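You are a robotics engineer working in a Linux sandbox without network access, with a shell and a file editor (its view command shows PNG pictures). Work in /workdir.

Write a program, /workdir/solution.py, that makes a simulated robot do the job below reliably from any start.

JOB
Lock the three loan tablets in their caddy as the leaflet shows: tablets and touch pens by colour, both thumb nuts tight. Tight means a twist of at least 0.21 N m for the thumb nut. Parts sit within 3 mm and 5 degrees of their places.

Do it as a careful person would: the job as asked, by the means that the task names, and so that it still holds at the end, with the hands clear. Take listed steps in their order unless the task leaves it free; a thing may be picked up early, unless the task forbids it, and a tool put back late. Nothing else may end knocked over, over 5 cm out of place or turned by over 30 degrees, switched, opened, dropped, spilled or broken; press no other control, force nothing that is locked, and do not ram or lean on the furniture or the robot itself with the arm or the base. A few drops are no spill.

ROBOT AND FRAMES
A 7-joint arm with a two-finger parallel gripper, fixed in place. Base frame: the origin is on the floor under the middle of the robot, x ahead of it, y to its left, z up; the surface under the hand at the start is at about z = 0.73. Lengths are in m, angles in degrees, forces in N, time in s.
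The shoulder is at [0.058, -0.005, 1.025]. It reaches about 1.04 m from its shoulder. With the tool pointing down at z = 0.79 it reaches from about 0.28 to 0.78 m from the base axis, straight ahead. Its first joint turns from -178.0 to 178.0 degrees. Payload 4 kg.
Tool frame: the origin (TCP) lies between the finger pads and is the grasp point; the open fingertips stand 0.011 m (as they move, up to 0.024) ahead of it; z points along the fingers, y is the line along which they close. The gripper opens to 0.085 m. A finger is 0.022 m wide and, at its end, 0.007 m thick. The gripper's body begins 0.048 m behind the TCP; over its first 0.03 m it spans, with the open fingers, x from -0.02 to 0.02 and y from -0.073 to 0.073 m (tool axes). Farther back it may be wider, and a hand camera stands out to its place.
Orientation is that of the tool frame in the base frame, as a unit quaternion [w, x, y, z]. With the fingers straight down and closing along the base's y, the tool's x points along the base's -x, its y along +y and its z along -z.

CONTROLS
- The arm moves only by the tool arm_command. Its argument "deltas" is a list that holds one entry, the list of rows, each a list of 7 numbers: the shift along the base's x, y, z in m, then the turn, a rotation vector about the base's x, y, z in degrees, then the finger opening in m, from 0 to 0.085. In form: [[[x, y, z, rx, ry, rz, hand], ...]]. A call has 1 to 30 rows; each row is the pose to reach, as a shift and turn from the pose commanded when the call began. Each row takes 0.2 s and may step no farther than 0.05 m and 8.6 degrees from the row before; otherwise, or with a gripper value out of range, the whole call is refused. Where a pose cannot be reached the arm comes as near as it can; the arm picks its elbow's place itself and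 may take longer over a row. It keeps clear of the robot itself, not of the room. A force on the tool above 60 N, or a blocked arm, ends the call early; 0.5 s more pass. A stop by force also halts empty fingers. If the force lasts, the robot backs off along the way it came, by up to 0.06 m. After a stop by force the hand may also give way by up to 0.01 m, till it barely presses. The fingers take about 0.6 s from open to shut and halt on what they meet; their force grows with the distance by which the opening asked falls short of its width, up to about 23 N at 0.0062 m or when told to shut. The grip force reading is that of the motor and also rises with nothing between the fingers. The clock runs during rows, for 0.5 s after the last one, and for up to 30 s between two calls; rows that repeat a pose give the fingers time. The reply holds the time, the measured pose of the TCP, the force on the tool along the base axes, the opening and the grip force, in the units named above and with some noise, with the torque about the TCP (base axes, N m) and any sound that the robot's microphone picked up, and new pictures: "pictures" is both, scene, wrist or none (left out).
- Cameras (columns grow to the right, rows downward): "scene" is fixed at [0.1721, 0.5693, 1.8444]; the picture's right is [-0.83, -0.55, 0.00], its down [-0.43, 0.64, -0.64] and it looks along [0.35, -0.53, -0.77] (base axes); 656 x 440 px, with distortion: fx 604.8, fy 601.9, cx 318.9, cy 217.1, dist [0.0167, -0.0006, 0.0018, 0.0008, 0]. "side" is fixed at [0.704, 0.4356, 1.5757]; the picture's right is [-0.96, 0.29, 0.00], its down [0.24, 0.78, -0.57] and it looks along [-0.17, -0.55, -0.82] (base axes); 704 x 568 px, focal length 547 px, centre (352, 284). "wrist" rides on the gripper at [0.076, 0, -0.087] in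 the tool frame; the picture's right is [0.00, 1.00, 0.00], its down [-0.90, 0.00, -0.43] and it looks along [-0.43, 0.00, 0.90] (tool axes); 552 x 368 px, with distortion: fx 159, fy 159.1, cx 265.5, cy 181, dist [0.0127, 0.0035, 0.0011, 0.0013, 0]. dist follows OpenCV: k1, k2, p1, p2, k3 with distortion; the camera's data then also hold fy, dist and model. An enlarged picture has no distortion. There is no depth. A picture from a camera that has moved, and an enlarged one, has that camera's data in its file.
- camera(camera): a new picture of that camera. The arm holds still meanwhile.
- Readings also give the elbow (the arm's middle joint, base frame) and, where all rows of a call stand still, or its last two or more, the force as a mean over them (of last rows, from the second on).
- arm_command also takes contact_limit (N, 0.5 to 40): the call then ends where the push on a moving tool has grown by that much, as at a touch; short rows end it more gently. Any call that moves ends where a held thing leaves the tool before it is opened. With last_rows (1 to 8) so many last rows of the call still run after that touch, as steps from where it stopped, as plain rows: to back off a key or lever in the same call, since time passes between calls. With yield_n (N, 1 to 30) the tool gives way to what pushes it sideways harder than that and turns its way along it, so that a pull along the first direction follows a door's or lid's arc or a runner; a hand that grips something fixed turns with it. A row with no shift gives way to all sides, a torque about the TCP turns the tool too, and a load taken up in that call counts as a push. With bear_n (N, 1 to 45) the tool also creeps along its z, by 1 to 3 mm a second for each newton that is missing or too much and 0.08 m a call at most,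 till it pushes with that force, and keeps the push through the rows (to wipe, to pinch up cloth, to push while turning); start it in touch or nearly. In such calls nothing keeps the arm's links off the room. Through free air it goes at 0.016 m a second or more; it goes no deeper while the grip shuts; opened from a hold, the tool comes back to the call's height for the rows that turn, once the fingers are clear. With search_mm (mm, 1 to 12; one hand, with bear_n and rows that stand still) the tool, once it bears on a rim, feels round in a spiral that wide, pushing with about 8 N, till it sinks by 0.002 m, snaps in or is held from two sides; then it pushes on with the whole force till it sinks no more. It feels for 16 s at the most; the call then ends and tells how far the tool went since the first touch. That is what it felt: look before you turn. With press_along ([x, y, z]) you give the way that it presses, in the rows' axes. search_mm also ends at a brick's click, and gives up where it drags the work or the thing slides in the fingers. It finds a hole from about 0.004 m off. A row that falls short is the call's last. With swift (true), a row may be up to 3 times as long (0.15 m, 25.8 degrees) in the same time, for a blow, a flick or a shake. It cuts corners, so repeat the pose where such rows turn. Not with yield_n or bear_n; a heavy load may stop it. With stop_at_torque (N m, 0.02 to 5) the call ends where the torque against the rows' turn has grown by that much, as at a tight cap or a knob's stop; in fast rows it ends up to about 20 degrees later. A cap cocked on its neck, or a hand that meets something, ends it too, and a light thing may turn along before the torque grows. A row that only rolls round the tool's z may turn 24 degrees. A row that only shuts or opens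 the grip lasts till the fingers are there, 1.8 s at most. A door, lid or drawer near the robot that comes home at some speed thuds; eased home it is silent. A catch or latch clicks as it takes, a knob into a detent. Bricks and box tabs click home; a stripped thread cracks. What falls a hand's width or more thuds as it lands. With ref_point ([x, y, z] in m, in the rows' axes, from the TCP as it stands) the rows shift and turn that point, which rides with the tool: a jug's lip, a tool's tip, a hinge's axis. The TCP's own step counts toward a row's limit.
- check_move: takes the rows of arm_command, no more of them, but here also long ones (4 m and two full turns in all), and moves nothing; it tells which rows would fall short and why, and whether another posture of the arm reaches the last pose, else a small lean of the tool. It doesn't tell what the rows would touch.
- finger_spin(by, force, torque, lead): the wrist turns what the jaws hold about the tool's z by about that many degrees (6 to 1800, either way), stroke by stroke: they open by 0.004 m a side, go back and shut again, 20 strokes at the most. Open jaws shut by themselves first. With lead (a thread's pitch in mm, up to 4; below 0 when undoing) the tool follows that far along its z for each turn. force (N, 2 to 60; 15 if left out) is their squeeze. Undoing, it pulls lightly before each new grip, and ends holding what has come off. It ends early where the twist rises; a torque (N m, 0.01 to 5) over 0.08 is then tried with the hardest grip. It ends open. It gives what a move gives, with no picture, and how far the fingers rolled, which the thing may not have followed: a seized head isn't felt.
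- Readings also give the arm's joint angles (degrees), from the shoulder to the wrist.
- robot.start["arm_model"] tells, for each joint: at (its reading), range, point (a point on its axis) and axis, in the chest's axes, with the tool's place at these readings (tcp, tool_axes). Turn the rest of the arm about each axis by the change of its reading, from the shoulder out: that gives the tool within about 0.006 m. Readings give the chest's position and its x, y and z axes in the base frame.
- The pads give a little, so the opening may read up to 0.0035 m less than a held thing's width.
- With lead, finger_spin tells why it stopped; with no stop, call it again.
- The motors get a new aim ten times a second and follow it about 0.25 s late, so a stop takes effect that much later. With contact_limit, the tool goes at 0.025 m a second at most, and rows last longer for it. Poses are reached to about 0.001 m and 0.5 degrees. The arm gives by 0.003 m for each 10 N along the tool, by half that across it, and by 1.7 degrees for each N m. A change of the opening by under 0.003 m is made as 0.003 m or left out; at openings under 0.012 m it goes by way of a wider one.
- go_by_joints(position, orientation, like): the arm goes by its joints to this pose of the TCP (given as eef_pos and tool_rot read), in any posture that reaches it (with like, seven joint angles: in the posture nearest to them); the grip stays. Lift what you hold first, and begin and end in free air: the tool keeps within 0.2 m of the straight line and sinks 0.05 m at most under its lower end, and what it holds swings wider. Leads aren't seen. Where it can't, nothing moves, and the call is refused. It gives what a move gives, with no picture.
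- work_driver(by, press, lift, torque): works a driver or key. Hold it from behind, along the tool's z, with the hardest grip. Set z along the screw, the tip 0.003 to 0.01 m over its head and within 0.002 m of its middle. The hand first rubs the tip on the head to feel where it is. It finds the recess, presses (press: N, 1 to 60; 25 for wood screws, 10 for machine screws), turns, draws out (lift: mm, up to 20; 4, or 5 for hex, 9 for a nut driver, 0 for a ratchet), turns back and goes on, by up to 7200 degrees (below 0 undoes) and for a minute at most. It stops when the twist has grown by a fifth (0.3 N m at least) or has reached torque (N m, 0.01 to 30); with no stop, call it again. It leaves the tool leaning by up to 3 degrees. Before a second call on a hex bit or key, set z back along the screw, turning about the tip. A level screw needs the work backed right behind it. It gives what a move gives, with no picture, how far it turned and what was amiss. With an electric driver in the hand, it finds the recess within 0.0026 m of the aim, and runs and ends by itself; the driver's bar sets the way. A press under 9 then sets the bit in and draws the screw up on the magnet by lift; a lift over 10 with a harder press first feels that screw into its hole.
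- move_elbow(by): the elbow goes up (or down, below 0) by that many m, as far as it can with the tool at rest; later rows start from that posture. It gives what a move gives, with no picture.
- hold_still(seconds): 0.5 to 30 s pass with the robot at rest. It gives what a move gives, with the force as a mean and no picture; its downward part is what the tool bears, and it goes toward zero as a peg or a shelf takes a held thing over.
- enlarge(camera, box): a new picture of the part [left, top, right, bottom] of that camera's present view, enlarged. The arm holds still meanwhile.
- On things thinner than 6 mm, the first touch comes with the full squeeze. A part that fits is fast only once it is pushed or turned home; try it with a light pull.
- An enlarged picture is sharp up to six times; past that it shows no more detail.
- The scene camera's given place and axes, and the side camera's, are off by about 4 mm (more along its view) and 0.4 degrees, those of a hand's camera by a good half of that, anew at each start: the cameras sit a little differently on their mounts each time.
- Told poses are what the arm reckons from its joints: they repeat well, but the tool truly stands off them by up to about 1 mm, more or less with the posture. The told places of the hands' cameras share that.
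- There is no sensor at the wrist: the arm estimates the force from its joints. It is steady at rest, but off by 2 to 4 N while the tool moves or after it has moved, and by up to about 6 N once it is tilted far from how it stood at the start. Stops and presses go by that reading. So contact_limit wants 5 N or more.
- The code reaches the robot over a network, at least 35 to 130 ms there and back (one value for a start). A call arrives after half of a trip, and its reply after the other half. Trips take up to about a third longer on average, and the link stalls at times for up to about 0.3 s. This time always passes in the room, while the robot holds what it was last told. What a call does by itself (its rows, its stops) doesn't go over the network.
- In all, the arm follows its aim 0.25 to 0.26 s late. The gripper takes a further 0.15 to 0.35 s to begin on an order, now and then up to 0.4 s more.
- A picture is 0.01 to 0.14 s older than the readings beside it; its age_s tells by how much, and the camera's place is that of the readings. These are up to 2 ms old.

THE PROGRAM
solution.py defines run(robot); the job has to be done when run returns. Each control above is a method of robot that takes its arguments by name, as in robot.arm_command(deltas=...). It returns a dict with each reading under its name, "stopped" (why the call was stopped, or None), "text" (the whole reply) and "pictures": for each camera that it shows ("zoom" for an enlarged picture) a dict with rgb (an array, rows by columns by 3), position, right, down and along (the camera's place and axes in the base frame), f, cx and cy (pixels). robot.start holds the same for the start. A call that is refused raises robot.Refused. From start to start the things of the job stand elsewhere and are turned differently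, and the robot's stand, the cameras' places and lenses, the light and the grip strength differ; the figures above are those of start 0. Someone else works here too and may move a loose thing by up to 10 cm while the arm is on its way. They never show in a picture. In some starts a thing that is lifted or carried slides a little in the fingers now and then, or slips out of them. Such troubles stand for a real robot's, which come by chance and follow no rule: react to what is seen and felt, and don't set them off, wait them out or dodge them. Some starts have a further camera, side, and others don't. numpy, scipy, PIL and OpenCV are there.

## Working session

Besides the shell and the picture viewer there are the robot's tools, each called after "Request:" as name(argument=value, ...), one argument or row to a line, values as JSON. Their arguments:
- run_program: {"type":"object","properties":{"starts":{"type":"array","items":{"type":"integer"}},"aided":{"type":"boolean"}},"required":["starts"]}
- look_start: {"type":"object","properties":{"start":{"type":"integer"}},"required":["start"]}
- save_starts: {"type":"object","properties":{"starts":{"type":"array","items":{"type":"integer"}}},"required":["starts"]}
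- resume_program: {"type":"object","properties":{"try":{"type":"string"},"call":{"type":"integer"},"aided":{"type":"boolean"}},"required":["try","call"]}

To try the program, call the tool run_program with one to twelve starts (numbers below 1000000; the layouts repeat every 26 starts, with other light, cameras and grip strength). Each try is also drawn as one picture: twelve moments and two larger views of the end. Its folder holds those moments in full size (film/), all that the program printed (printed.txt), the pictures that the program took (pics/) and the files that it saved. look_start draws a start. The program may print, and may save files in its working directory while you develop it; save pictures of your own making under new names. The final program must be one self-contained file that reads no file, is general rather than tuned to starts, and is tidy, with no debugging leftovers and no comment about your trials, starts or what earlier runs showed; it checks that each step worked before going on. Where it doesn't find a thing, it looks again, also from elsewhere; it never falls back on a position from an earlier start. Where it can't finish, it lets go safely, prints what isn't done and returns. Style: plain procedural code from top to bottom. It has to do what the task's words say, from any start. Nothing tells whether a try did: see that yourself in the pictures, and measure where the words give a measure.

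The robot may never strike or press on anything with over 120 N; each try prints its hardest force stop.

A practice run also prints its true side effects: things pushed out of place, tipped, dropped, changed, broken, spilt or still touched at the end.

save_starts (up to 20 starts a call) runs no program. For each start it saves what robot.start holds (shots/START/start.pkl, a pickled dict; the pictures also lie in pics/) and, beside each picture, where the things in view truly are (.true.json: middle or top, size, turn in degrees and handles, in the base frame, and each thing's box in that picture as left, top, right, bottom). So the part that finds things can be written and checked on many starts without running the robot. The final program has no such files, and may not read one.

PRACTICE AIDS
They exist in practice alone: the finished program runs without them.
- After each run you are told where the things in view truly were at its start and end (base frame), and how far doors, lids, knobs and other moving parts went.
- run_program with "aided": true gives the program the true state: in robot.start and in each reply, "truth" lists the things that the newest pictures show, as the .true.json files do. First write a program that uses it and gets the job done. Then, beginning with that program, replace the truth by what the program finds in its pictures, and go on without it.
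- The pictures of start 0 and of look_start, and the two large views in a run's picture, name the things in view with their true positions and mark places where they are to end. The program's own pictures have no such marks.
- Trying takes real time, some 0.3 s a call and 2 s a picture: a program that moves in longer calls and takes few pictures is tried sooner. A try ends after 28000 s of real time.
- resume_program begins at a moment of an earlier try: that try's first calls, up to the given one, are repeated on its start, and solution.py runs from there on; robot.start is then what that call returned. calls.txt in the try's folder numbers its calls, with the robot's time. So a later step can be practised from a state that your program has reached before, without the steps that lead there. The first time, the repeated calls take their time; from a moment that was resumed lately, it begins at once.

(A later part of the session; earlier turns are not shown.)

Request:
run_program(
  starts=[104,105,107,110,111,114,115,116,122,126,128,154],
  aided=true,
)

```text
start 104: the program ran to its end; ended at 2293 s after 836 calls; force stops 0; side effects: none; picture: runs/060_start104/film.png
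truly, at the start (base frame, m): caddy base middle [0.627, -0.327, 0.815], turned -90.0 degrees; loan tablet middle [0.605, -0.017, 0.803], turned -90.0 degrees; loan tablet middle [0.605, 0.015, 0.803], turned -90.0 degrees; loan tablet middle [0.605, 0.048, 0.803], turned -90.0 degrees; divider middle [0.605, 0.08, 0.776], turned -90.0 degrees; divider middle [0.605, 0.107, 0.776], turned -90.0 degrees; divider middle [0.605, 0.134, 0.776], turned -90.0 degrees; divider middle [0.605, 0.161, 0.776], turned -90.0 degrees; touch pen middle [0.63, 0.22, 0.789], turned -90.0 degrees; touch pen middle [0.67, 0.22, 0.789], turned -90.0 degrees; touch pen middle [0.71, 0.22, 0.789], turned -90.0 degrees; lock bar middle [0.652, -0.162, 0.736], turned 9.0 degrees; spacer sleeve middle [0.744, 0.222, 0.748], turned 137.0 degrees; spacer sleeve middle [0.739, 0.18, 0.748], turned -32.0 degrees; thumb nut middle [0.429, -0.193, 0.737], turned 105.0 degrees; thumb nut middle [0.445, -0.104, 0.737], turned -85.0 degrees
truly, at the end (base frame, m): caddy base middle [0.627, -0.327, 0.815], turned -90.0 degrees; loan tablet middle [0.641, -0.326, 0.805], turned -90.0 degrees; loan tablet middle [0.641, -0.366, 0.805], turned -90.0 degrees; loan tablet middle [0.641, -0.286, 0.805], turned -90.0 degrees; divider middle [0.641, -0.306, 0.778], turned -90.0 degrees; divider middle [0.641, -0.346, 0.778], turned -90.0 degrees; divider middle [0.641, -0.266, 0.778], turned -90.0 degrees; divider middle [0.641, -0.386, 0.778], turned -90.0 degrees; touch pen middle [0.513, -0.366, 0.791], turned -105.0 degrees; touch pen middle [0.514, -0.286, 0.791], turned -117.0 degrees; touch pen middle [0.514, -0.326, 0.791], turned -104.0 degrees; lock bar middle [0.641, -0.327, 0.882], turned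 -90.0 degrees; spacer sleeve middle [0.641, -0.415, 0.858], turned 63.0 degrees; spacer sleeve middle [0.641, -0.239, 0.858], turned -122.0 degrees; thumb nut middle [0.641, -0.414, 0.895], turned 112.0 degrees; thumb nut middle [0.641, -0.238, 0.895], turned 5.0 degrees
divider: the arm was stopped on its way (stopped in row 5: the held thing left the tool; the commanded pose is now the measured one)
lock bar: the arm was stopped on its way (stopped in row 13: the held thing left the tool; the commanded pose is now the measured one)
thumb nut: the arm was stopped on its way (stopped in row 8: the held thing left the tool; the commanded pose is now the measured one)
Done: the tablets are locked in their caddy.

start 105: the program ran to its end; ended at 1920 s after 694 calls; force stops 0; side effects: none; picture: runs/060_start105/film.png
truly, at the start (base frame, m): caddy base middle [0.621, -0.505, 0.815], turned -97.0 degrees; loan tablet middle [0.605, -0.217, 0.803], turned -90.0 degrees; loan tablet middle [0.605, -0.185, 0.803], turned -90.0 degrees; loan tablet middle [0.605, -0.152, 0.803], turned -90.0 degrees; divider middle [0.605, -0.12, 0.776], turned -90.0 degrees; divider middle [0.605, -0.093, 0.776], turned -90.0 degrees; divider middle [0.605, -0.066, 0.776], turned -90.0 degrees; divider middle [0.605, -0.039, 0.776], turned -90.0 degrees; touch pen middle [0.63, 0.02, 0.789], turned -90.0 degrees; touch pen middle [0.67, 0.02, 0.789], turned -90.0 degrees; touch pen middle [0.71, 0.02, 0.789], turned -90.0 degrees; lock bar middle [0.6, -0.359, 0.736], turned 0.0 degrees; spacer sleeve middle [0.397, -0.068, 0.748], turned 136.0 degrees; thumb nut middle [0.339, -0.388, 0.737], turned -131.0 degrees; thumb nut middle [0.519, -0.293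, 0.737], turned -78.0 degrees; axle pin middle [0.463, 0.199, 0.76], turned -90.0 degrees
truly, at the end (base frame, m): caddy base middle [0.62, -0.503, 0.815], turned -96.0 degrees; loan tablet middle [0.633, -0.505, 0.805], turned -96.0 degrees; loan tablet middle [0.63, -0.545, 0.805], turned -96.0 degrees; loan tablet middle [0.638, -0.465, 0.805], turned -96.0 degrees; divider middle [0.636, -0.485, 0.778], turned -96.0 degrees; divider middle [0.632, -0.525, 0.778], turned -96.0 degrees; divider middle [0.641, -0.445, 0.778], turned -96.0 degrees; divider middle [0.628, -0.564, 0.778], turned -96.0 degrees; touch pen middle [0.503, -0.531, 0.791], turned -96.0 degrees; touch pen middle [0.511, -0.451, 0.791], turned -111.0 degrees; touch pen middle [0.507, -0.491, 0.791], turned -96.0 degrees; lock bar middle [0.634, -0.505, 0.882], turned -96.0 degrees; spacer sleeve middle [0.644, -0.417, 0.858], turned -38.0 degrees; spacer sleeve middle [0.625, -0.593, 0.858], turned 13.0 degrees; thumb nut middle [0.624, -0.592, 0.895], turned -94.0 degrees; thumb nut middle [0.643, -0.418, 0.895], turned -76.0 degrees
Done: the tablets are locked in their caddy.

start 107: the program ran to its end; ended at 1763 s after 580 calls; force stops 0; side effects: none; picture: runs/060_start107/film.png
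truly, at the start (base frame, m): caddy base middle [0.608, -0.114, 0.815], turned 82.0 degrees; loan tablet middle [0.605, 0.183, 0.803], turned -90.0 degrees; loan tablet middle [0.605, 0.215, 0.803], turned -90.0 degrees; loan tablet middle [0.605, 0.248, 0.803], turned -90.0 degrees; divider middle [0.605, 0.28, 0.776], turned -90.0 degrees; divider middle [0.605, 0.307, 0.776], turned -90.0 degrees; divider middle [0.605, 0.334, 0.776], turned -90.0 degrees; divider middle [0.605, 0.361, 0.776], turned -90.0 degrees; touch pen middle [0.63, 0.42, 0.789], turned -90.0 degrees; touch pen middle [0.67, 0.42, 0.789], turned -90.0 degrees; touch pen middle [0.71, 0.42, 0.789], turned -90.0 degrees; lock bar middle [0.459, 0.058, 0.736], turned -177.0 degrees; spacer sleeve middle [0.441, 0.296, 0.748], turned -86.0 degrees; spacer sleeve middle [0.745, 0.31, 0.748], turned -104.0 degrees; thumb nut middle [0.317, 0.07, 0.737], turned -70.0 degrees; thumb nut middle [0.588, 0.131, 0.737], turned 43.0 degrees
truly, at the end (base frame, m): caddy base middle [0.608, -0.114, 0.815], turned 82.0 degrees; loan tablet middle [0.595, -0.112, 0.805], turned 82.0 degrees; loan tablet middle [0.601, -0.072, 0.805], turned 82.0 degrees; loan tablet middle [0.588, -0.152, 0.805], turned 82.0 degrees; divider middle [0.597, -0.092, 0.778], turned -98.0 degrees; divider middle [0.586, -0.171, 0.778], turned -98.0 degrees; divider middle [0.602, -0.052, 0.778], turned -98.0 degrees; touch pen middle [0.726, -0.09, 0.791], turned 67.0 degrees; touch pen middle [0.716, -0.169, 0.791], turned -128.0 degrees; touch pen middle [0.72, -0.13, 0.791], turned -128.0 degrees; lock bar middle [0.459, 0.058, 0.736], turned -177.0 degrees; spacer sleeve middle [0.441, 0.296, 0.748], turned -86.0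 degrees; spacer sleeve middle [0.792, 0.327, 0.738], turned -103.0 degrees; thumb nut middle [0.317, 0.07, 0.737], turned -70.0 degrees; thumb nut middle [0.588, 0.131, 0.737], turned 43.0 degrees
sleeve: the arm was stopped on its way (stopped in row 13: the held thing left the tool; the commanded pose is now the measured one)
sleeve: there is no room or reach to grip it
sleeve: there is no room or reach to grip it
sleeve: there is no room or reach to grip it
sleeve: there is no room or reach to grip it
sleeve: there is no room or reach to grip it
sleeve: there is no room or reach to grip it
sleeve: there is no room or reach to grip it
sleeve: there is no room or reach to grip it
sleeve: there is no room or reach to grip it
sleeve: there is no room or reach to grip it
sleeve: there is no room or reach to grip it
sleeve: there is no room or reach to grip it
Stopped at sleeve: it does not stay in its place.
Not done: sleeve, sleeve, lock bar, thumb nut, thumb nut

start 110: the program ran to its end; ended at 1762 s after 642 calls; force stops 0; side effects: none; picture: runs/060_start110/film.png
truly, at the start (base frame, m): caddy base middle [0.565, -0.172, 0.815], turned -92.0 degrees; loan tablet middle [0.605, 0.133, 0.803], turned -90.0 degrees; loan tablet middle [0.605, 0.165, 0.803], turned -90.0 degrees; loan tablet middle [0.605, 0.198, 0.803], turned -90.0 degrees; divider middle [0.605, 0.23, 0.776], turned -90.0 degrees; divider middle [0.605, 0.257, 0.776], turned -90.0 degrees; divider middle [0.605, 0.284, 0.776], turned -90.0 degrees; divider middle [0.605, 0.311, 0.776], turned -90.0 degrees; touch pen middle [0.63, 0.37, 0.789], turned -90.0 degrees; touch pen middle [0.67, 0.37, 0.789], turned -90.0 degrees; touch pen middle [0.71, 0.37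, 0.789], turned -90.0 degrees; lock bar middle [0.654, 0.028, 0.736], turned -20.0 degrees; spacer sleeve middle [0.743, 0.212, 0.748], turned 162.0 degrees; spacer sleeve middle [0.377, 0.19, 0.748], turned -103.0 degrees; thumb nut middle [0.418, 0.105, 0.737], turned -11.0 degrees; thumb nut middle [0.467, -0.011, 0.737], turned -33.0 degrees
truly, at the end (base frame, m): caddy base middle [0.566, -0.172, 0.815], turned -92.0 degrees; loan tablet middle [0.58, -0.173, 0.805], turned -92.0 degrees; loan tablet middle [0.578, -0.213, 0.805], turned -92.0 degrees; loan tablet middle [0.581, -0.132, 0.805], turned -92.0 degrees; divider middle [0.58, -0.153, 0.778], turned -92.0 degrees; divider middle [0.578, -0.193, 0.778], turned -92.0 degrees; divider middle [0.581, -0.113, 0.778], turned -92.0 degrees; divider middle [0.577, -0.233, 0.778], turned -92.0 degrees; touch pen middle [0.451, -0.208, 0.791], turned -122.0 degrees; touch pen middle [0.453, -0.128, 0.791], turned -138.0 degrees; touch pen middle [0.452, -0.168, 0.791], turned -123.0 degrees; lock bar middle [0.58, -0.173, 0.882], turned -92.0 degrees; spacer sleeve middle [0.583, -0.084, 0.858], turned 142.0 degrees; spacer sleeve middle [0.576, -0.261, 0.858], turned -164.0 degrees; thumb nut middle [0.576, -0.261, 0.895], turned -49.0 degrees; thumb nut middle [0.583, -0.085, 0.895], turned -25.0 degrees
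Done: the tablets are locked in their caddy.

start 111: the program ran to its end; ended at 5 s after 9 calls; force stops 0; side effects: none; picture: runs/060_start111/film.png
truly, at the start (base frame, m): caddy base middle [0.706, 0.265, 0.815], turned -36.0 degrees; loan tablet middle [0.511, 0.486, 0.803], turned -45.0 degrees; loan tablet middle [0.488, 0.509, 0.803], turned -45.0 degrees; loan tablet middle [0.465, 0.532, 0.803], turned -45.0 degrees; divider middle [0.442, 0.555, 0.776], turned -45.0 degrees; divider middle [0.423, 0.574, 0.776], turned -45.0 degrees; divider middle [0.404, 0.593, 0.776], turned -45.0 degrees; divider middle [0.385, 0.612, 0.776], turned -45.0 degrees; touch pen middle [0.361, 0.672, 0.789], turned -45.0 degrees; touch pen middle [0.389, 0.7, 0.789], turned -45.0 degrees; touch pen middle [0.417, 0.728, 0.789], turned -45.0 degrees; lock bar middle [0.616, 0.415, 0.736], turned 38.0 degrees; spacer sleeve middle [0.377, 0.435, 0.748], turned -61.0 degrees; spacer sleeve middle [0.413, 0.388, 0.748], turned 16.0 degrees; thumb nut middle [0.535, 0.167, 0.737], turned -76.0 degrees; thumb nut middle [0.461, 0.319, 0.737], turned -165.0 degrees
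truly, at the end (base frame, m): caddy base middle [0.706, 0.265, 0.815], turned -36.0 degrees; loan tablet middle [0.511, 0.486, 0.803], turned -45.0 degrees; loan tablet middle [0.488, 0.509, 0.803], turned -45.0 degrees; loan tablet middle [0.465, 0.532, 0.803], turned -45.0 degrees; divider middle [0.442, 0.555, 0.776], turned -45.0 degrees; divider middle [0.423, 0.574, 0.776], turned -45.0 degrees; divider middle [0.404, 0.593, 0.776], turned -45.0 degrees; divider middle [0.385, 0.612, 0.776], turned -45.0 degrees; touch pen middle [0.361, 0.672, 0.789], turned -45.0 degrees; touch pen middle [0.389, 0.7, 0.789], turned -45.0 degrees; touch pen middle [0.417, 0.728, 0.789], turned -45.0 degrees; lock bar middle [0.616, 0.415, 0.736], turned 38.0 degrees; spacer sleeve middle [0.377, 0.435, 0.748], turned -61.0 degrees; spacer sleeve middle [0.413, 0.388, 0.748], turned 16.0 degrees; thumb nut middle [0.535, 0.167, 0.737], turned -76.0 degrees; thumb nut middle [0.461, 0.319, 0.737], turned -165.0 degrees
Looking again, as it found no way there; nothing moved
Looking again, as it found no way there; nothing moved
Stopped at it found no way there; nothing moved.
Not done: divider, divider, divider, divider, pink tablet, teal tablet, yellow tablet, pink touch pen, teal touch pen, yellow touch pen, sleeve, sleeve, lock bar, thumb nut, thumb nut

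start 114: the program ran to its end; ended at 2004 s after 741 calls; force stops 0; side effects: none; picture: runs/060_start114/film.png
truly, at the start (base frame, m): caddy base middle [0.68, 0.25, 0.815], turned -66.0 degrees; loan tablet middle [0.511, 0.486, 0.803], turned -45.0 degrees; loan tablet middle [0.488, 0.509, 0.803], turned -45.0 degrees; loan tablet middle [0.465, 0.532, 0.803], turned -45.0 degrees; divider middle [0.442, 0.555, 0.776], turned -45.0 degrees; divider middle [0.423, 0.574, 0.776], turned -45.0 degrees; divider middle [0.404, 0.593, 0.776], turned -45.0 degrees; divider middle [0.385, 0.612, 0.776], turned -45.0 degrees; touch pen middle [0.361, 0.672, 0.789], turned -45.0 degrees; touch pen middle [0.389, 0.7, 0.789], turned -45.0 degrees; touch pen middle [0.417, 0.728, 0.789], turned -45.0 degrees; lock bar middle [0.585, 0.416, 0.736], turned 47.0 degrees; spacer sleeve middle [0.356, 0.399, 0.748], turned -151.0 degrees; spacer sleeve middle [0.328, 0.446, 0.748], turned 137.0 degrees; thumb nut middle [0.39, 0.244, 0.737], turned 142.0 degrees; thumb nut middle [0.514, 0.426, 0.737], turned 55.0 degrees
truly, at the end (base frame, m): caddy base middle [0.677, 0.251, 0.815], turned -65.0 degrees; loan tablet middle [0.691, 0.257, 0.805], turned -65.0 degrees; loan tablet middle [0.708, 0.221, 0.805], turned -65.0 degrees; loan tablet middle [0.673, 0.293, 0.805], turned -65.0 degrees; divider middle [0.682, 0.275, 0.778], turned -65.0 degrees; divider middle [0.699, 0.239, 0.778], turned -65.0 degrees; divider middle [0.664, 0.311, 0.778], turned -65.0 degrees; divider middle [0.716, 0.203, 0.778], turned -65.0 degrees; touch pen middle [0.592, 0.166, 0.791], turned -80.0 degrees; touch pen middle [0.558, 0.238, 0.791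], turned -79.0 degrees; touch pen middle [0.575, 0.202, 0.791], turned -65.0 degrees; lock bar middle [0.69, 0.257, 0.882], turned -65.0 degrees; spacer sleeve middle [0.728, 0.177, 0.858], turned 165.0 degrees; spacer sleeve middle [0.653, 0.336, 0.858], turned 106.0 degrees; thumb nut middle [0.652, 0.337, 0.895], turned 137.0 degrees; thumb nut middle [0.728, 0.178, 0.895], turned 100.0 degrees
sleeve: the arm was stopped on its way (stopped in row 17: the held thing left the tool; the commanded pose is now the measured one)
Done: the tablets are locked in their caddy.

start 115: the program ran to its end; ended at 1866 s after 685 calls; force stops 0; side effects: none; picture: runs/060_start115/film.png
truly, at the start (base frame, m): caddy base middle [0.557, -0.118, 0.815], turned -97.0 degrees; loan tablet middle [0.605, 0.183, 0.803], turned -90.0 degrees; loan tablet middle [0.605, 0.215, 0.803], turned -90.0 degrees; loan tablet middle [0.605, 0.248, 0.803], turned -90.0 degrees; divider middle [0.605, 0.28, 0.776], turned -90.0 degrees; divider middle [0.605, 0.307, 0.776], turned -90.0 degrees; divider middle [0.605, 0.334, 0.776], turned -90.0 degrees; divider middle [0.605, 0.361, 0.776], turned -90.0 degrees; touch pen middle [0.63, 0.42, 0.789], turned -90.0 degrees; touch pen middle [0.67, 0.42, 0.789], turned -90.0 degrees; touch pen middle [0.71, 0.42, 0.789], turned -90.0 degrees; lock bar middle [0.537, 0.037, 0.736], turned 3.0 degrees; spacer sleeve middle [0.365, -0.049, 0.748], turned -28.0 degrees; spacer sleeve middle [0.441, 0.336, 0.748], turned -55.0 degrees; thumb nut middle [0.357, 0.034, 0.737], turned -124.0 degrees; thumb nut middle [0.673, 0.058, 0.737], turned 5.0 degrees
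truly, at the end (base frame, m): caddy base middle [0.555, -0.117, 0.815], turned -97.0 degrees; loan tablet middle [0.568, -0.119, 0.805], turned -97.0 degrees; loan tablet middle [0.564, -0.159, 0.805], turned -97.0 degrees; loan tablet middle [0.574, -0.08, 0.805], turned -97.0 degrees; divider middle [0.571, -0.099, 0.778], turned -97.0 degrees; divider middle [0.567, -0.139, 0.778], turned -97.0 degrees; divider middle [0.576, -0.06, 0.778], turned -97.0 degrees; divider middle [0.562, -0.179, 0.778], turned -97.0 degrees; touch pen middle [0.438, -0.143, 0.791], turned -128.0 degrees; touch pen middle [0.448, -0.063, 0.791], turned -127.0 degrees; touch pen middle [0.443, -0.103, 0.791], turned -127.0 degrees; lock bar middle [0.569, -0.12, 0.882], turned -97.0 degrees; spacer sleeve middle [0.559, -0.207, 0.858], turned -99.0 degrees; spacer sleeve middle [0.58, -0.032, 0.858], turned -108.0 degrees; thumb nut middle [0.58, -0.032, 0.895], turned -128.0 degrees; thumb nut middle [0.558, -0.207, 0.895], turned -8.0 degrees
teal tablet: it did not come up flat between the fingers (stopped in row 12: the held thing left the tool; the commanded pose is now the measured one)
lock bar: the arm was stopped on its way (stopped in row 11: the held thing left the tool; the commanded pose is now the measured one)
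Done: the tablets are locked in their caddy.

start 116: the program ran to its end; ended at 1701 s after 632 calls; force stops 0; side effects: none; picture: runs/060_start116/film.png
truly, at the start (base frame, m): caddy base middle [0.529, -0.148, 0.815], turned -92.0 degrees; loan tablet middle [0.605, 0.133, 0.803], turned -90.0 degrees; loan tablet middle [0.605, 0.165, 0.803], turned -90.0 degrees; loan tablet middle [0.605, 0.198, 0.803], turned -90.0 degrees; divider middle [0.605, 0.23, 0.776], turned -90.0 degrees; divider middle [0.605, 0.257, 0.776], turned -90.0 degrees; divider middle [0.605, 0.284, 0.776], turned -90.0 degrees; divider middle [0.605, 0.311, 0.776], turned -90.0 degrees; touch pen middle [0.63, 0.37, 0.789], turned -90.0 degrees; touch pen middle [0.67, 0.37, 0.789], turned -90.0 degrees; touch pen middle [0.71, 0.37, 0.789], turned -90.0 degrees; lock bar middle [0.527, 0.004, 0.736], turned -2.0 degrees; spacer sleeve middle [0.416, 0.306, 0.748], turned 99.0 degrees; spacer sleeve middle [0.724, 0.011, 0.748], turned -133.0 degrees; thumb nut middle [0.352, -0.005, 0.737], turned -142.0 degrees; thumb nut middle [0.576, 0.074, 0.737], turned 155.0 degrees
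truly, at the end (base frame, m): caddy base middle [0.529, -0.147, 0.815], turned -93.0 degrees; loan tablet middle [0.543, -0.147, 0.805], turned -93.0 degrees; loan tablet middle [0.54, -0.187, 0.805], turned -93.0 degrees; loan tablet middle [0.544, -0.107, 0.805], turned -93.0 degrees; divider middle [0.544, -0.127, 0.778], turned -93.0 degrees; divider middle [0.541, -0.167, 0.778], turned -93.0 degrees; divider middle [0.545, -0.087, 0.778], turned -93.0 degrees; divider middle [0.539, -0.207, 0.778], turned -93.0 degrees; touch pen middle [0.413, -0.181, 0.791], turned -123.0 degrees; touch pen middle [0.417, -0.102, 0.791], turned -139.0 degrees; touch pen middle [0.415, -0.141, 0.791], turned -123.0 degrees; lock bar middle [0.543, -0.148, 0.882], turned -93.0 degrees; spacer sleeve middle [0.539, -0.235, 0.858], turned 22.0 degrees; spacer sleeve middle [0.547, -0.059, 0.858], turned -135.0 degrees; thumb nut middle [0.547, -0.059, 0.895], turned -139.0 degrees; thumb nut middle [0.538, -0.235, 0.895], turned 107.0 degrees
Done: the tablets are locked in their caddy.

start 122: the program ran to its end; ended at 1821 s after 671 calls; force stops 0; side effects: none; picture: runs/060_start122/film.png
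truly, at the start (base frame, m): caddy base middle [0.267, -0.657, 0.815], turned -130.0 degrees; loan tablet middle [0.487, -0.44, 0.803], turned -135.0 degrees; loan tablet middle [0.51, -0.417, 0.803], turned -135.0 degrees; loan tablet middle [0.532, -0.394, 0.803], turned -135.0 degrees; divider middle [0.555, -0.371, 0.776], turned -135.0 degrees; divider middle [0.574, -0.352, 0.776], turned -135.0 degrees; divider middle [0.594, -0.333, 0.776], turned -135.0 degrees; divider middle [0.613, -0.314, 0.776], turned -135.0 degrees; touch pen middle [0.672, -0.29, 0.789], turned -135.0 degrees; touch pen middle [0.7, -0.318, 0.789], turned -135.0 degrees; touch pen middle [0.728, -0.346, 0.789], turned -135.0 degrees; lock bar middle [0.332, -0.502, 0.736], turned -50.0 degrees; spacer sleeve middle [0.675, -0.476, 0.748], turned 174.0 degrees; spacer sleeve middle [0.768, -0.484, 0.748], turned -100.0 degrees; thumb nut middle [0.218, -0.335, 0.737], turned -102.0 degrees; thumb nut middle [0.445, -0.528, 0.737], turned -124.0 degrees
truly, at the end (base frame, m): caddy base middle [0.267, -0.655, 0.815], turned -131.0 degrees; loan tablet middle [0.277, -0.664, 0.805], turned -131.0 degrees; loan tablet middle [0.251, -0.694, 0.805], turned -131.0 degrees; loan tablet middle [0.303, -0.633, 0.805], turned -131.0 degrees; divider middle [0.291, -0.649, 0.778], turned -131.0 degrees; divider middle [0.264, -0.679, 0.778], turned -131.0 degrees; divider middle [0.316, -0.619, 0.778], turned -131.0 degrees; divider middle [0.237, -0.709, 0.778], turned -131.0 degrees; touch pen middle [0.155, -0.61, 0.791], turned -146.0 degrees; touch pen middle [0.207, -0.55, 0.791], turned -160.0 degrees; touch pen middle [0.181, -0.58, 0.791], turned -146.0 degrees; lock bar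 middle [0.277, -0.665, 0.882], turned -131.0 degrees; spacer sleeve middle [0.219, -0.73, 0.858], turned 131.0 degrees; spacer sleeve middle [0.335, -0.598, 0.858], turned -64.0 degrees; thumb nut middle [0.335, -0.598, 0.895], turned -109.0 degrees; thumb nut middle [0.219, -0.73, 0.895], turned -125.0 degrees
Done: the tablets are locked in their caddy.

start 126: the program ran to its end; ended at 1748 s after 654 calls; force stops 0; side effects: none; picture: runs/060_start126/film.png
truly, at the start (base frame, m): caddy base middle [0.591, -0.489, 0.815], turned -93.0 degrees; loan tablet middle [0.605, -0.217, 0.803], turned -90.0 degrees; loan tablet middle [0.605, -0.185, 0.803], turned -90.0 degrees; loan tablet middle [0.605, -0.152, 0.803], turned -90.0 degrees; divider middle [0.605, -0.12, 0.776], turned -90.0 degrees; divider middle [0.605, -0.093, 0.776], turned -90.0 degrees; divider middle [0.605, -0.066, 0.776], turned -90.0 degrees; divider middle [0.605, -0.039, 0.776], turned -90.0 degrees; touch pen middle [0.63, 0.02, 0.789], turned -90.0 degrees; touch pen middle [0.67, 0.02, 0.789], turned -90.0 degrees; touch pen middle [0.71, 0.02, 0.789], turned -90.0 degrees; lock bar middle [0.643, -0.349, 0.736], turned -180.0 degrees; spacer sleeve middle [0.772, -0.056, 0.748], turned -27.0 degrees; spacer sleeve middle [0.747, -0.097, 0.748], turned -163.0 degrees; thumb nut middle [0.371, -0.42, 0.737], turned 27.0 degrees; thumb nut middle [0.442, -0.324, 0.737], turned -81.0 degrees
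truly, at the end (base frame, m): caddy base middle [0.591, -0.488, 0.815], turned -93.0 degrees; loan tablet middle [0.605, -0.489, 0.805], turned -93.0 degrees; loan tablet middle [0.603, -0.529, 0.805], turned -93.0 degrees; loan tablet middle [0.608, -0.449, 0.805], turned -93.0 degrees; divider middle [0.606, -0.469, 0.778], turned -93.0 degrees; divider middle [0.604, -0.509, 0.778], turned -93.0 degrees; divider middle [0.608, -0.429, 0.778], turned -93.0 degrees; divider middle [0.602, -0.549, 0.778], turned -93.0 degrees; touch pen middle [0.476, -0.522, 0.791], turned -93.0 degrees; touch pen middle [0.48, -0.442, 0.791], turned -108.0 degrees; touch pen middle [0.478, -0.482, 0.791], turned -93.0 degrees; lock bar middle [0.606, -0.489, 0.882], turned 87.0 degrees; spacer sleeve middle [0.61, -0.401, 0.858], turned -29.0 degrees; spacer sleeve middle [0.601, -0.577, 0.858], turned 157.0 degrees; thumb nut middle [0.601, -0.577, 0.895], turned 1.0 degrees; thumb nut middle [0.61, -0.401, 0.895], turned -71.0 degrees
Done: the tablets are locked in their caddy.

start 128: the program ran to its end; ended at 1792 s after 624 calls; force stops 0; side effects: none; picture: runs/060_start128/film.png
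truly, at the start (base frame, m): caddy base middle [0.592, -0.098, 0.815], turned -105.0 degrees; loan tablet middle [0.605, 0.183, 0.803], turned -90.0 degrees; loan tablet middle [0.605, 0.215, 0.803], turned -90.0 degrees; loan tablet middle [0.605, 0.248, 0.803], turned -90.0 degrees; divider middle [0.605, 0.28, 0.776], turned -90.0 degrees; divider middle [0.605, 0.307, 0.776], turned -90.0 degrees; divider middle [0.605, 0.334, 0.776], turned -90.0 degrees; divider middle [0.605, 0.361, 0.776], turned -90.0 degrees; touch pen middle [0.63, 0.42, 0.789], turned -90.0 degrees; touch pen middle [0.67, 0.42, 0.789], turned -90.0 degrees; touch pen middle [0.71, 0.42, 0.789], turned -90.0 degrees; lock bar middle [0.747, 0.168, 0.736], turned 95.0 degrees; spacer sleeve middle [0.423, 0.33, 0.748], turned -36.0 degrees; spacer sleeve middle [0.577, 0.389, 0.748], turned 28.0 degrees; thumb nut middle [0.442, 0.121, 0.737], turned 90.0 degrees; thumb nut middle [0.507, 0.075, 0.737], turned -85.0 degrees
truly, at the end (base frame, m): caddy base middle [0.593, -0.099, 0.815], turned -105.0 degrees; loan tablet middle [0.606, -0.102, 0.805], turned -105.0 degrees; loan tablet middle [0.595, -0.141, 0.805], turned -105.0 degrees; loan tablet middle [0.616, -0.064, 0.805], turned -105.0 degrees; divider middle [0.611, -0.083, 0.778], turned -105.0 degrees; divider middle [0.601, -0.122, 0.778], turned -105.0 degrees; divider middle [0.621, -0.044, 0.778], turned -105.0 degrees; divider middle [0.59, -0.16, 0.778], turned -105.0 degrees; touch pen middle [0.473, -0.108, 0.791], turned -135.0 degrees; touch pen middle [0.493, -0.03, 0.791], turned -136.0 degrees; touch pen middle [0.483, -0.07, 0.791], turned -135.0 degrees; lock bar middle [0.606, -0.102, 0.882], turned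 75.0 degrees; spacer sleeve middle [0.629, -0.018, 0.858], turned -81.0 degrees; spacer sleeve middle [0.583, -0.188, 0.858], turned -79.0 degrees; thumb nut middle [0.583, -0.187, 0.895], turned 66.0 degrees; thumb nut middle [0.629, -0.017, 0.895], turned -97.0 degrees
Done: the tablets are locked in their caddy.

start 154: the program ran to its end; ended at 1717 s after 614 calls; force stops 0; side effects: none; picture: runs/060_start154/film.png
truly, at the start (base frame, m): caddy base middle [0.592, -0.098, 0.815], turned -105.0 degrees; loan tablet middle [0.605, 0.183, 0.803], turned -90.0 degrees; loan tablet middle [0.605, 0.215, 0.803], turned -90.0 degrees; loan tablet middle [0.605, 0.248, 0.803], turned -90.0 degrees; divider middle [0.605, 0.28, 0.776], turned -90.0 degrees; divider middle [0.605, 0.307, 0.776], turned -90.0 degrees; divider middle [0.605, 0.334, 0.776], turned -90.0 degrees; divider middle [0.605, 0.361, 0.776], turned -90.0 degrees; touch pen middle [0.63, 0.42, 0.789], turned -90.0 degrees; touch pen middle [0.67, 0.42, 0.789], turned -90.0 degrees; touch pen middle [0.71, 0.42, 0.789], turned -90.0 degrees; lock bar middle [0.747, 0.168, 0.736], turned 95.0 degrees; spacer sleeve middle [0.423, 0.33, 0.748], turned -36.0 degrees; spacer sleeve middle [0.577, 0.389, 0.748], turned 28.0 degrees; thumb nut middle [0.442, 0.121, 0.737], turned 90.0 degrees; thumb nut middle [0.507, 0.075, 0.737], turned -85.0 degrees
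truly, at the end (base frame, m): caddy base middle [0.591, -0.099, 0.815], turned -106.0 degrees; loan tablet middle [0.605, -0.103, 0.805], turned -106.0 degrees; loan tablet middle [0.594, -0.141, 0.805], turned -106.0 degrees; loan tablet middle [0.616, -0.064, 0.805], turned -106.0 degrees; divider middle [0.61, -0.084, 0.778], turned -106.0 degrees; divider middle [0.599, -0.122, 0.778], turned -106.0 degrees; divider middle [0.62, -0.045, 0.778], turned -106.0 degrees; divider middle [0.588, -0.16, 0.778], turned -106.0 degrees; touch pen middle [0.471, -0.107, 0.791], turned -136.0 degrees; touch pen middle [0.492, -0.03, 0.791], turned -136.0 degrees; touch pen middle [0.481, -0.068, 0.791], turned -136.0 degrees; lock bar middle [0.605, -0.102, 0.882], turned 74.0 degrees; spacer sleeve middle [0.628, -0.018, 0.858], turned -82.0 degrees; spacer sleeve middle [0.581, -0.188, 0.858], turned -80.0 degrees; thumb nut middle [0.581, -0.187, 0.895], turned 73.0 degrees; thumb nut middle [0.628, -0.018, 0.895], turned -95.0 degrees
Done: the tablets are locked in their caddy.
```

```bash
cd /workdir && ls && wc -l src/*.py && cat src/a_head.py src/b_solids.py
```

```text
__pycache__
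build.sh
col.py
cs.sh
dev.py
e1.py
e2.py
e3.py
ed1.py
ev.sh
geo1.py
geo2.py
geo3.py
geo4.py
lay.py
lg.sh
lib0.py
lv.py
mk.sh
mkds.py
off.py
p.py
pics
res.sh
rs.py
runs
shots
solution.py
src
src_024
src_0705
src_0830
src_0900
src_1000
src_1030
src_1110
start0
stn.py
stn2.py
stn_boxes.txt
stop1.py
stop2.py
sub.py
t1.py
t10.py
t11.py
t13.py
t2.py
t24.py
t3.py
t4.py
t5.py
t6.py
t7.py
t8.py
t9.py
tb.py
tb24.py
tbar.py
tcov.py
tcov2.py
te.py
tend.py
tgeo.py
tile.py
tl.py
tnut.py
tpl.py
tpl2.py
tpl3.py
tpl4.py
tplan.py
track.py
track2.py
track3.py
track4.py
tri.py
ts.py
tseat.py
tseat2.py
tstray.py
ttip.py
x.py
x005.npy
x009.npy
x2.py
x_edges.py
x_resume.py
x_scoop.py
xdrop.py
xfall.py
xonly.py
  151 src/a_head.py
   93 src/b_solids.py
  226 src/c_vision.py
   87 src/d_models.py
  175 src/e_motion.py
  249 src/f_find.py
  210 src/f_stray.py
  345 src/g_steps.py
  170 src/g_tumbled.py
  161 src/h_run.py
 1867 total
"""Locks the three loan tablets in their caddy, in the leaflet's order.

Dividers, tablets, touch pens, sleeves, lock bar, thumb nuts: each part is found with the hand
camera, gripped in a way that keeps the hand clear of its neighbours, lowered into its place by
feel and checked in a picture.  Lengths are in metres, angles in degrees, poses are 4 x 4 matrices.
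"""
from contextlib import suppress
from functools import lru_cache
from itertools import chain, product
from types import SimpleNamespace as Record

import cv2
import numpy as np
from numpy.linalg import inv, norm
from scipy.optimize import least_squares
from scipy.spatial.transform import Rotation

# The robot.
SHOULDER = np.array([0.06, 0.0, 1.025])
UPPER_ARM, FOREARM, HAND = 0.4208, 0.3143, 0.3095
FINGERTIP = 0.0232                      # how far the nearly shut fingers end ahead of the TCP
PAD = 0.011                             # half the width of a finger
WIDE = 0.085
# A finger's outline: distance back from its tip, thickness, half width.
FINGER = np.array([[0.000, 0.007, 0.011], [0.010, 0.008, 0.011], [0.013, 0.013, 0.012],
                   [0.034, 0.015, 0.0135], [0.039, 0.023, 0.0195], [0.050, 0.031, 0.0195],
                   [0.088, 0.061, 0.0195], [0.104, 0.061, 0.0195]])

# The table and the caddy.  The caddy's frame lies in the middle of its slots, on its top face,
# with x along the slots, away from the pen holes.
TABLE = 0.730
BASE_HEIGHT = 0.026
SLOT_DEPTH = 0.020
COLOUR_ROWS = {"pink": 0.04, "teal": 0.0, "yellow": -0.04}
DIVIDER_ROWS = (-0.06, 0.06, -0.02, 0.02)
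PEN_HOLES = -0.128
POST_ROWS = (-0.088, 0.088)
POST_SHOULDER, POST_TOP = 0.084, 0.143
PITCH, THREAD = 0.00125, 0.007          # a nut goes down this far in one turn, and in all
TIGHT = 0.28                            # the twist (N m) that a nut is to bear: 0.21 and a margin
CLEAR = TABLE + BASE_HEIGHT + POST_TOP + 0.022      # whatever is above this height passes over everything

# The rack.  Its frame lies on the table under the middle tablet, with y towards the dividers.
RACK_FLOOR, RACK_TOP = 0.004, 0.0273
RACK_NEAR, RACK_LEFT = -0.1165, 0.1565    # its end towards the robot and its side towards the pens
KIT_RADIUS = 0.55                       # what lies farther from the rack belongs to other kits
DRAW_OUT = 0.035                        # a part that has risen this far is out of its slot
RACK_TABLETS = (0.0325, 0.0, -0.0325)
RACK_DIVIDERS = (0.1457, 0.1187, 0.0917, 0.0647)
RACK_PENS = ((0.025, 0.2045), (0.065, 0.2045), (0.105, 0.2045))

# The parts.  A part's frame lies in the middle of its underside.  Each kind has its size, the turns
# at which it can be gripped, the finger opening to take it with, how deep and how far off its middle
# it may be gripped (best first) and how far it goes down after meeting its slot or post.  As it may have
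# slid in the fingers, some slack may be left of that way, and it is tried with some shifts along the pads.
ANY_TURN = tuple(range(0, 360, 15))
DIVIDER = Record(name="divider", size=(0.160, 0.004, 0.085), corner=0.013, turns=(0, 180), opening=0.012,
                 depths=(0.026, 0.021, 0.015, 0.009), offsets=(0, -0.006, -0.012, -0.018), leans=(0, -7, 7, -14, 14, -18, 18),
                 entry=SLOT_DEPTH, slack=0.003, shifts=(0, 0, 0, 0.002, -0.002))
TABLET = Record(name="tablet", size=(0.213, 0.007, 0.138), corner=0.008, turns=(0, 180), opening=0.016,
                depths=(0.030, 0.024, 0.018), offsets=(0,), leans=(0,), entry=SLOT_DEPTH, slack=0.003, shifts=DIVIDER.shifts)
PEN = Record(name="touch pen", size=(0.009, 0.009, 0.110), turns=ANY_TURN, opening=0.017,
             depths=(0.028, 0.020, 0.014, 0.010), offsets=(0, -0.004), leans=(0,), entry=SLOT_DEPTH, slack=0.015,
             shifts=(0, 0.002, -0.002, 0.004, -0.004, 0.006, -0.006, 0.008, -0.008))
SLEEVE = Record(name="sleeve", size=(0.018, 0.018, 0.036), turns=ANY_TURN, opening=0.028,
                depths=(0.022, 0.015, 0.010), offsets=(0, -0.004, -0.008), leans=(0,), entry=0.059, slack=0.018,
                shifts=(0, 0.002, -0.002))
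BAR = Record(name="lock bar", size=(0.204, 0.024, 0.012), turns=(0, 180), opening=0.034,
             depths=(0.0095,), offsets=(0, -0.01, 0.01, -0.02, 0.02, -0.03, 0.03), leans=(0, -4, 4, -8, 8),
             entry=0.023, slack=0.003, shifts=(0,))
NUT = Record(name="thumb nut", size=(0.030, 0.030, 0.014), turns=ANY_TURN, opening=0.040,
             depths=(0.0115,), offsets=(0,), leans=(0,), entry=0.011, slack=0.0015, shifts=(0,))
PLATES = (DIVIDER, TABLET)
PEN_TIP = 0.0135                        # the length of a pen's dark cone
NUT_HUB, NUT_WHEEL = 0.004, 0.009       # the height of the hub under a nut's wheel, and that of the wheel's middle

# Weights on the logarithms of red, green and blue whose sum is higher inside an edge than outside it.
# Those of the colours add up to nought, so that shadows make no edge.
TONES = {"dark": (-0.33, -0.34, -0.33), "light": (0.33, 0.34, 0.33), "pink": (0.5, -1.0, 0.5),
         "teal": (-1.0, 0.6, 0.4), "yellow": (0.3, 0.7, -1.0), "red": (1.0, -0.7, -0.3),
         "wood": (1.0, 0.0, -1.0), "grey": (-1.0, 0.0, 1.0),
         "pale": (-0.8, 0.2, 1.2)}

# What the program knows about the robot and the room; run() fills it.
world = Record()


class Setback(Exception):
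    """A step did not work out; the message says what was seen or felt."""


class Lost(Setback):
    """A part was not found anywhere."""


# ------------------------------------------------------------------------------------------- poses

def pose(x=0.0, y=0.0, z=0.0, yaw=0.0, pitch=0.0, roll=0.0):
    angles = np.radians([yaw, pitch, roll])
    (sy, sp, sr), (cy, cp, cr) = np.sin(angles).tolist(), np.cos(angles).tolist()
    return np.array([[cy * cp, cy * sp * sr - sy * cr, cy * sp * cr + sy * sr, x],
                     [sy * cp, sy * sp * sr + cy * cr, sy * sp * cr - cy * sr, y],
                     [-sp, cp * sr, cp * cr, z],
                     [0, 0, 0, 1]])


def apply(frame, points):
    return np.asarray(points) @ frame[:3, :3].T + frame[:3, 3]


def shifted(frame, shift):
    moved = frame.copy()
    moved[:3, 3] += shift
    return moved


def raised(frame, height):
    return shifted(frame, [0, 0, height])


def wrap(angle):
    return (angle + 180) % 360 - 180


def heading(frame):
    """The turn of a frame about the vertical; for the tool, the side on which its camera is."""
    side = frame[:2, 1] * np.sign(frame[2, 2])
    return np.degrees(np.arctan2(-side[0], side[1]))


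def upright(frame):
    return frame[2, 2] > np.cos(np.radians(4))


def bearing(point):
    return np.degrees(np.arctan2(point[1] - SHOULDER[1], point[0] - SHOULDER[0]))


def radius(point):
    return norm(point[:2] - SHOULDER[:2])


def direction(angle):
    return np.array([np.cos(np.radians(angle)), np.sin(np.radians(angle)), 0.0])


def tool_down(yaw, tilt=0.0, lean=0.0):
    """The tool pointing down, tilted to point towards its camera's side and leaned across its jaws."""
    return pose(yaw=yaw, roll=lean) @ pose(pitch=-tilt, roll=180)


# ------------------------------------------------------------------------------------------ solids
# A solid is (frame, low corners, high corners): one or more boxes in one frame.

def gripper_boxes(opening, with_camera=True):
    """The gripper and the wrist in the tool's frame, the fingers cut into slices."""
    tip = FINGERTIP - 1.7 * opening ** 2
    boxes = [(-0.02, -0.043, -0.08, 0.02, 0.043, -0.062), (-0.038, -0.045, -0.2, 0.038, 0.045, -0.08),
             (-0.052, -0.02, -0.2, -0.038, 0.02, -0.08), (-0.046, -0.046, -0.35, 0.046, 0.046, -0.2)]
    if with_camera:
        boxes.append((0.03, -0.03, -0.13, 0.1, 0.03, -0.075))
    for back in np.arange(0, FINGER[-1, 0], 0.004):
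        thickness, half = (np.interp(back, FINGER[:, 0], FINGER[:, column]) for column in (1, 2))
        inner = opening / 2 * np.interp(back, (0.05, 0.09), (1, 0.3))
        boxes += [(-half, inner, tip - back - 0.004, half, inner + thickness, tip - back),
                  (-half, -inner - thickness, tip - back - 0.004, half, -inner, tip - back)]
    return np.array(boxes)[:, :3], np.array(boxes)[:, 3:]


@lru_cache
def gripper_points(opening):
    """Points on the front faces of the gripper's boxes, and in lines along the long ones."""
    points = []
    for low, high in zip(*gripper_boxes(opening)):
        xs, ys, zs = (np.linspace(end, start, int((end - start) / 0.008 + 1.9)) for start, end in zip(low, high))
        points += [*product(xs, ys, zs[:1]), *product(xs[[0, -1]], ys[[0, len(ys) // 2, -1]], zs[1:-1])]
    return np.array(points)


def block(frame, size):
    return frame, np.array(size) * [-0.5, -0.5, 0], np.array(size) * [0.5, 0.5, 1]


def corners(frame, size):
    return apply(frame, np.array(list(product((-0.5, 0.5), (-0.5, 0.5), (0, 1)))) * size)


def middle_of(kind, frame):
    return apply(frame, (0, 0, kind.size[2] / 2))


def furniture():
    """The rack, the pen holder, the shelf behind them and the two leaning leaflets."""
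    if world.rack is None:
        return []
    return [(world.rack, [RACK_NEAR, -0.05, 0], [-RACK_NEAR, RACK_LEFT, RACK_TOP]),
            (world.rack, [0.005, 0.19, 0], [0.125, 0.22, 0.03]),
            (world.rack, [0.175, -1, 0], [0.45, 0.09, 0.08]),
            (world.rack @ pose(0.18, 0, 0.08, pitch=25), [0, -1, 0], [0.15, 0.045, 0.36]),
            (world.rack @ pose(pitch=25), [0, 0.285, 0], [0.2, 0.7, 0.36])]


def caddy(base):
    """The base with its posts."""
    solids = [block(base @ pose(-0.014, 0, -BASE_HEIGHT), (0.264, 0.208, BASE_HEIGHT))]
    for row in POST_ROWS:
        solids += [block(base @ pose(0, row), (0.015, 0.015, POST_SHOULDER)), block(base @ pose(0, row), (0.008, 0.008, POST_TOP))]
    return solids


def place_of(part):
    return world.base @ part.seat if part.seated else part.pose


def surroundings(but=None):
    """Everything known to stand in the room, except one part."""
    known = [part for part in world.parts if part is not but and part is not world.held and place_of(part) is not None]
    return furniture() + ([] if world.base is None else caddy(world.base)) + [block(place_of(part), part.kind.size) for part in known]


def blockers(view, but=None):
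    """Everything that may hide something from the hand camera."""
    held = [] if world.held is None else [block(view.tool @ inv(world.hold), world.held.kind.size)]
    return [*surroundings(but), *held, (view.tool, *gripper_boxes(world.gap, with_camera=False))]


def clearance(points, solids):
    """The least distance from the points to the solids."""
    least = np.inf
    for frame, low, high in solids:
        local = frame[:3, :3].T @ (points - frame[:3, 3]).T
        outside = np.maximum(np.maximum(np.array(low)[:, None] - local, local - np.array(high)[:, None]), 0)
        least = min(least, (outside * outside).sum(0).min())
    return np.sqrt(least)


def ground(point):
    """The height of what is under a point: the rack, the caddy's base or the table."""
    for solid, height in ((furniture()[0], RACK_TOP), (caddy(world.base)[0], BASE_HEIGHT)):
        if clearance(np.array([[*point[:2], world.table + 0.01]]), [solid]) == 0:
            return world.table + height
    return world.table
```

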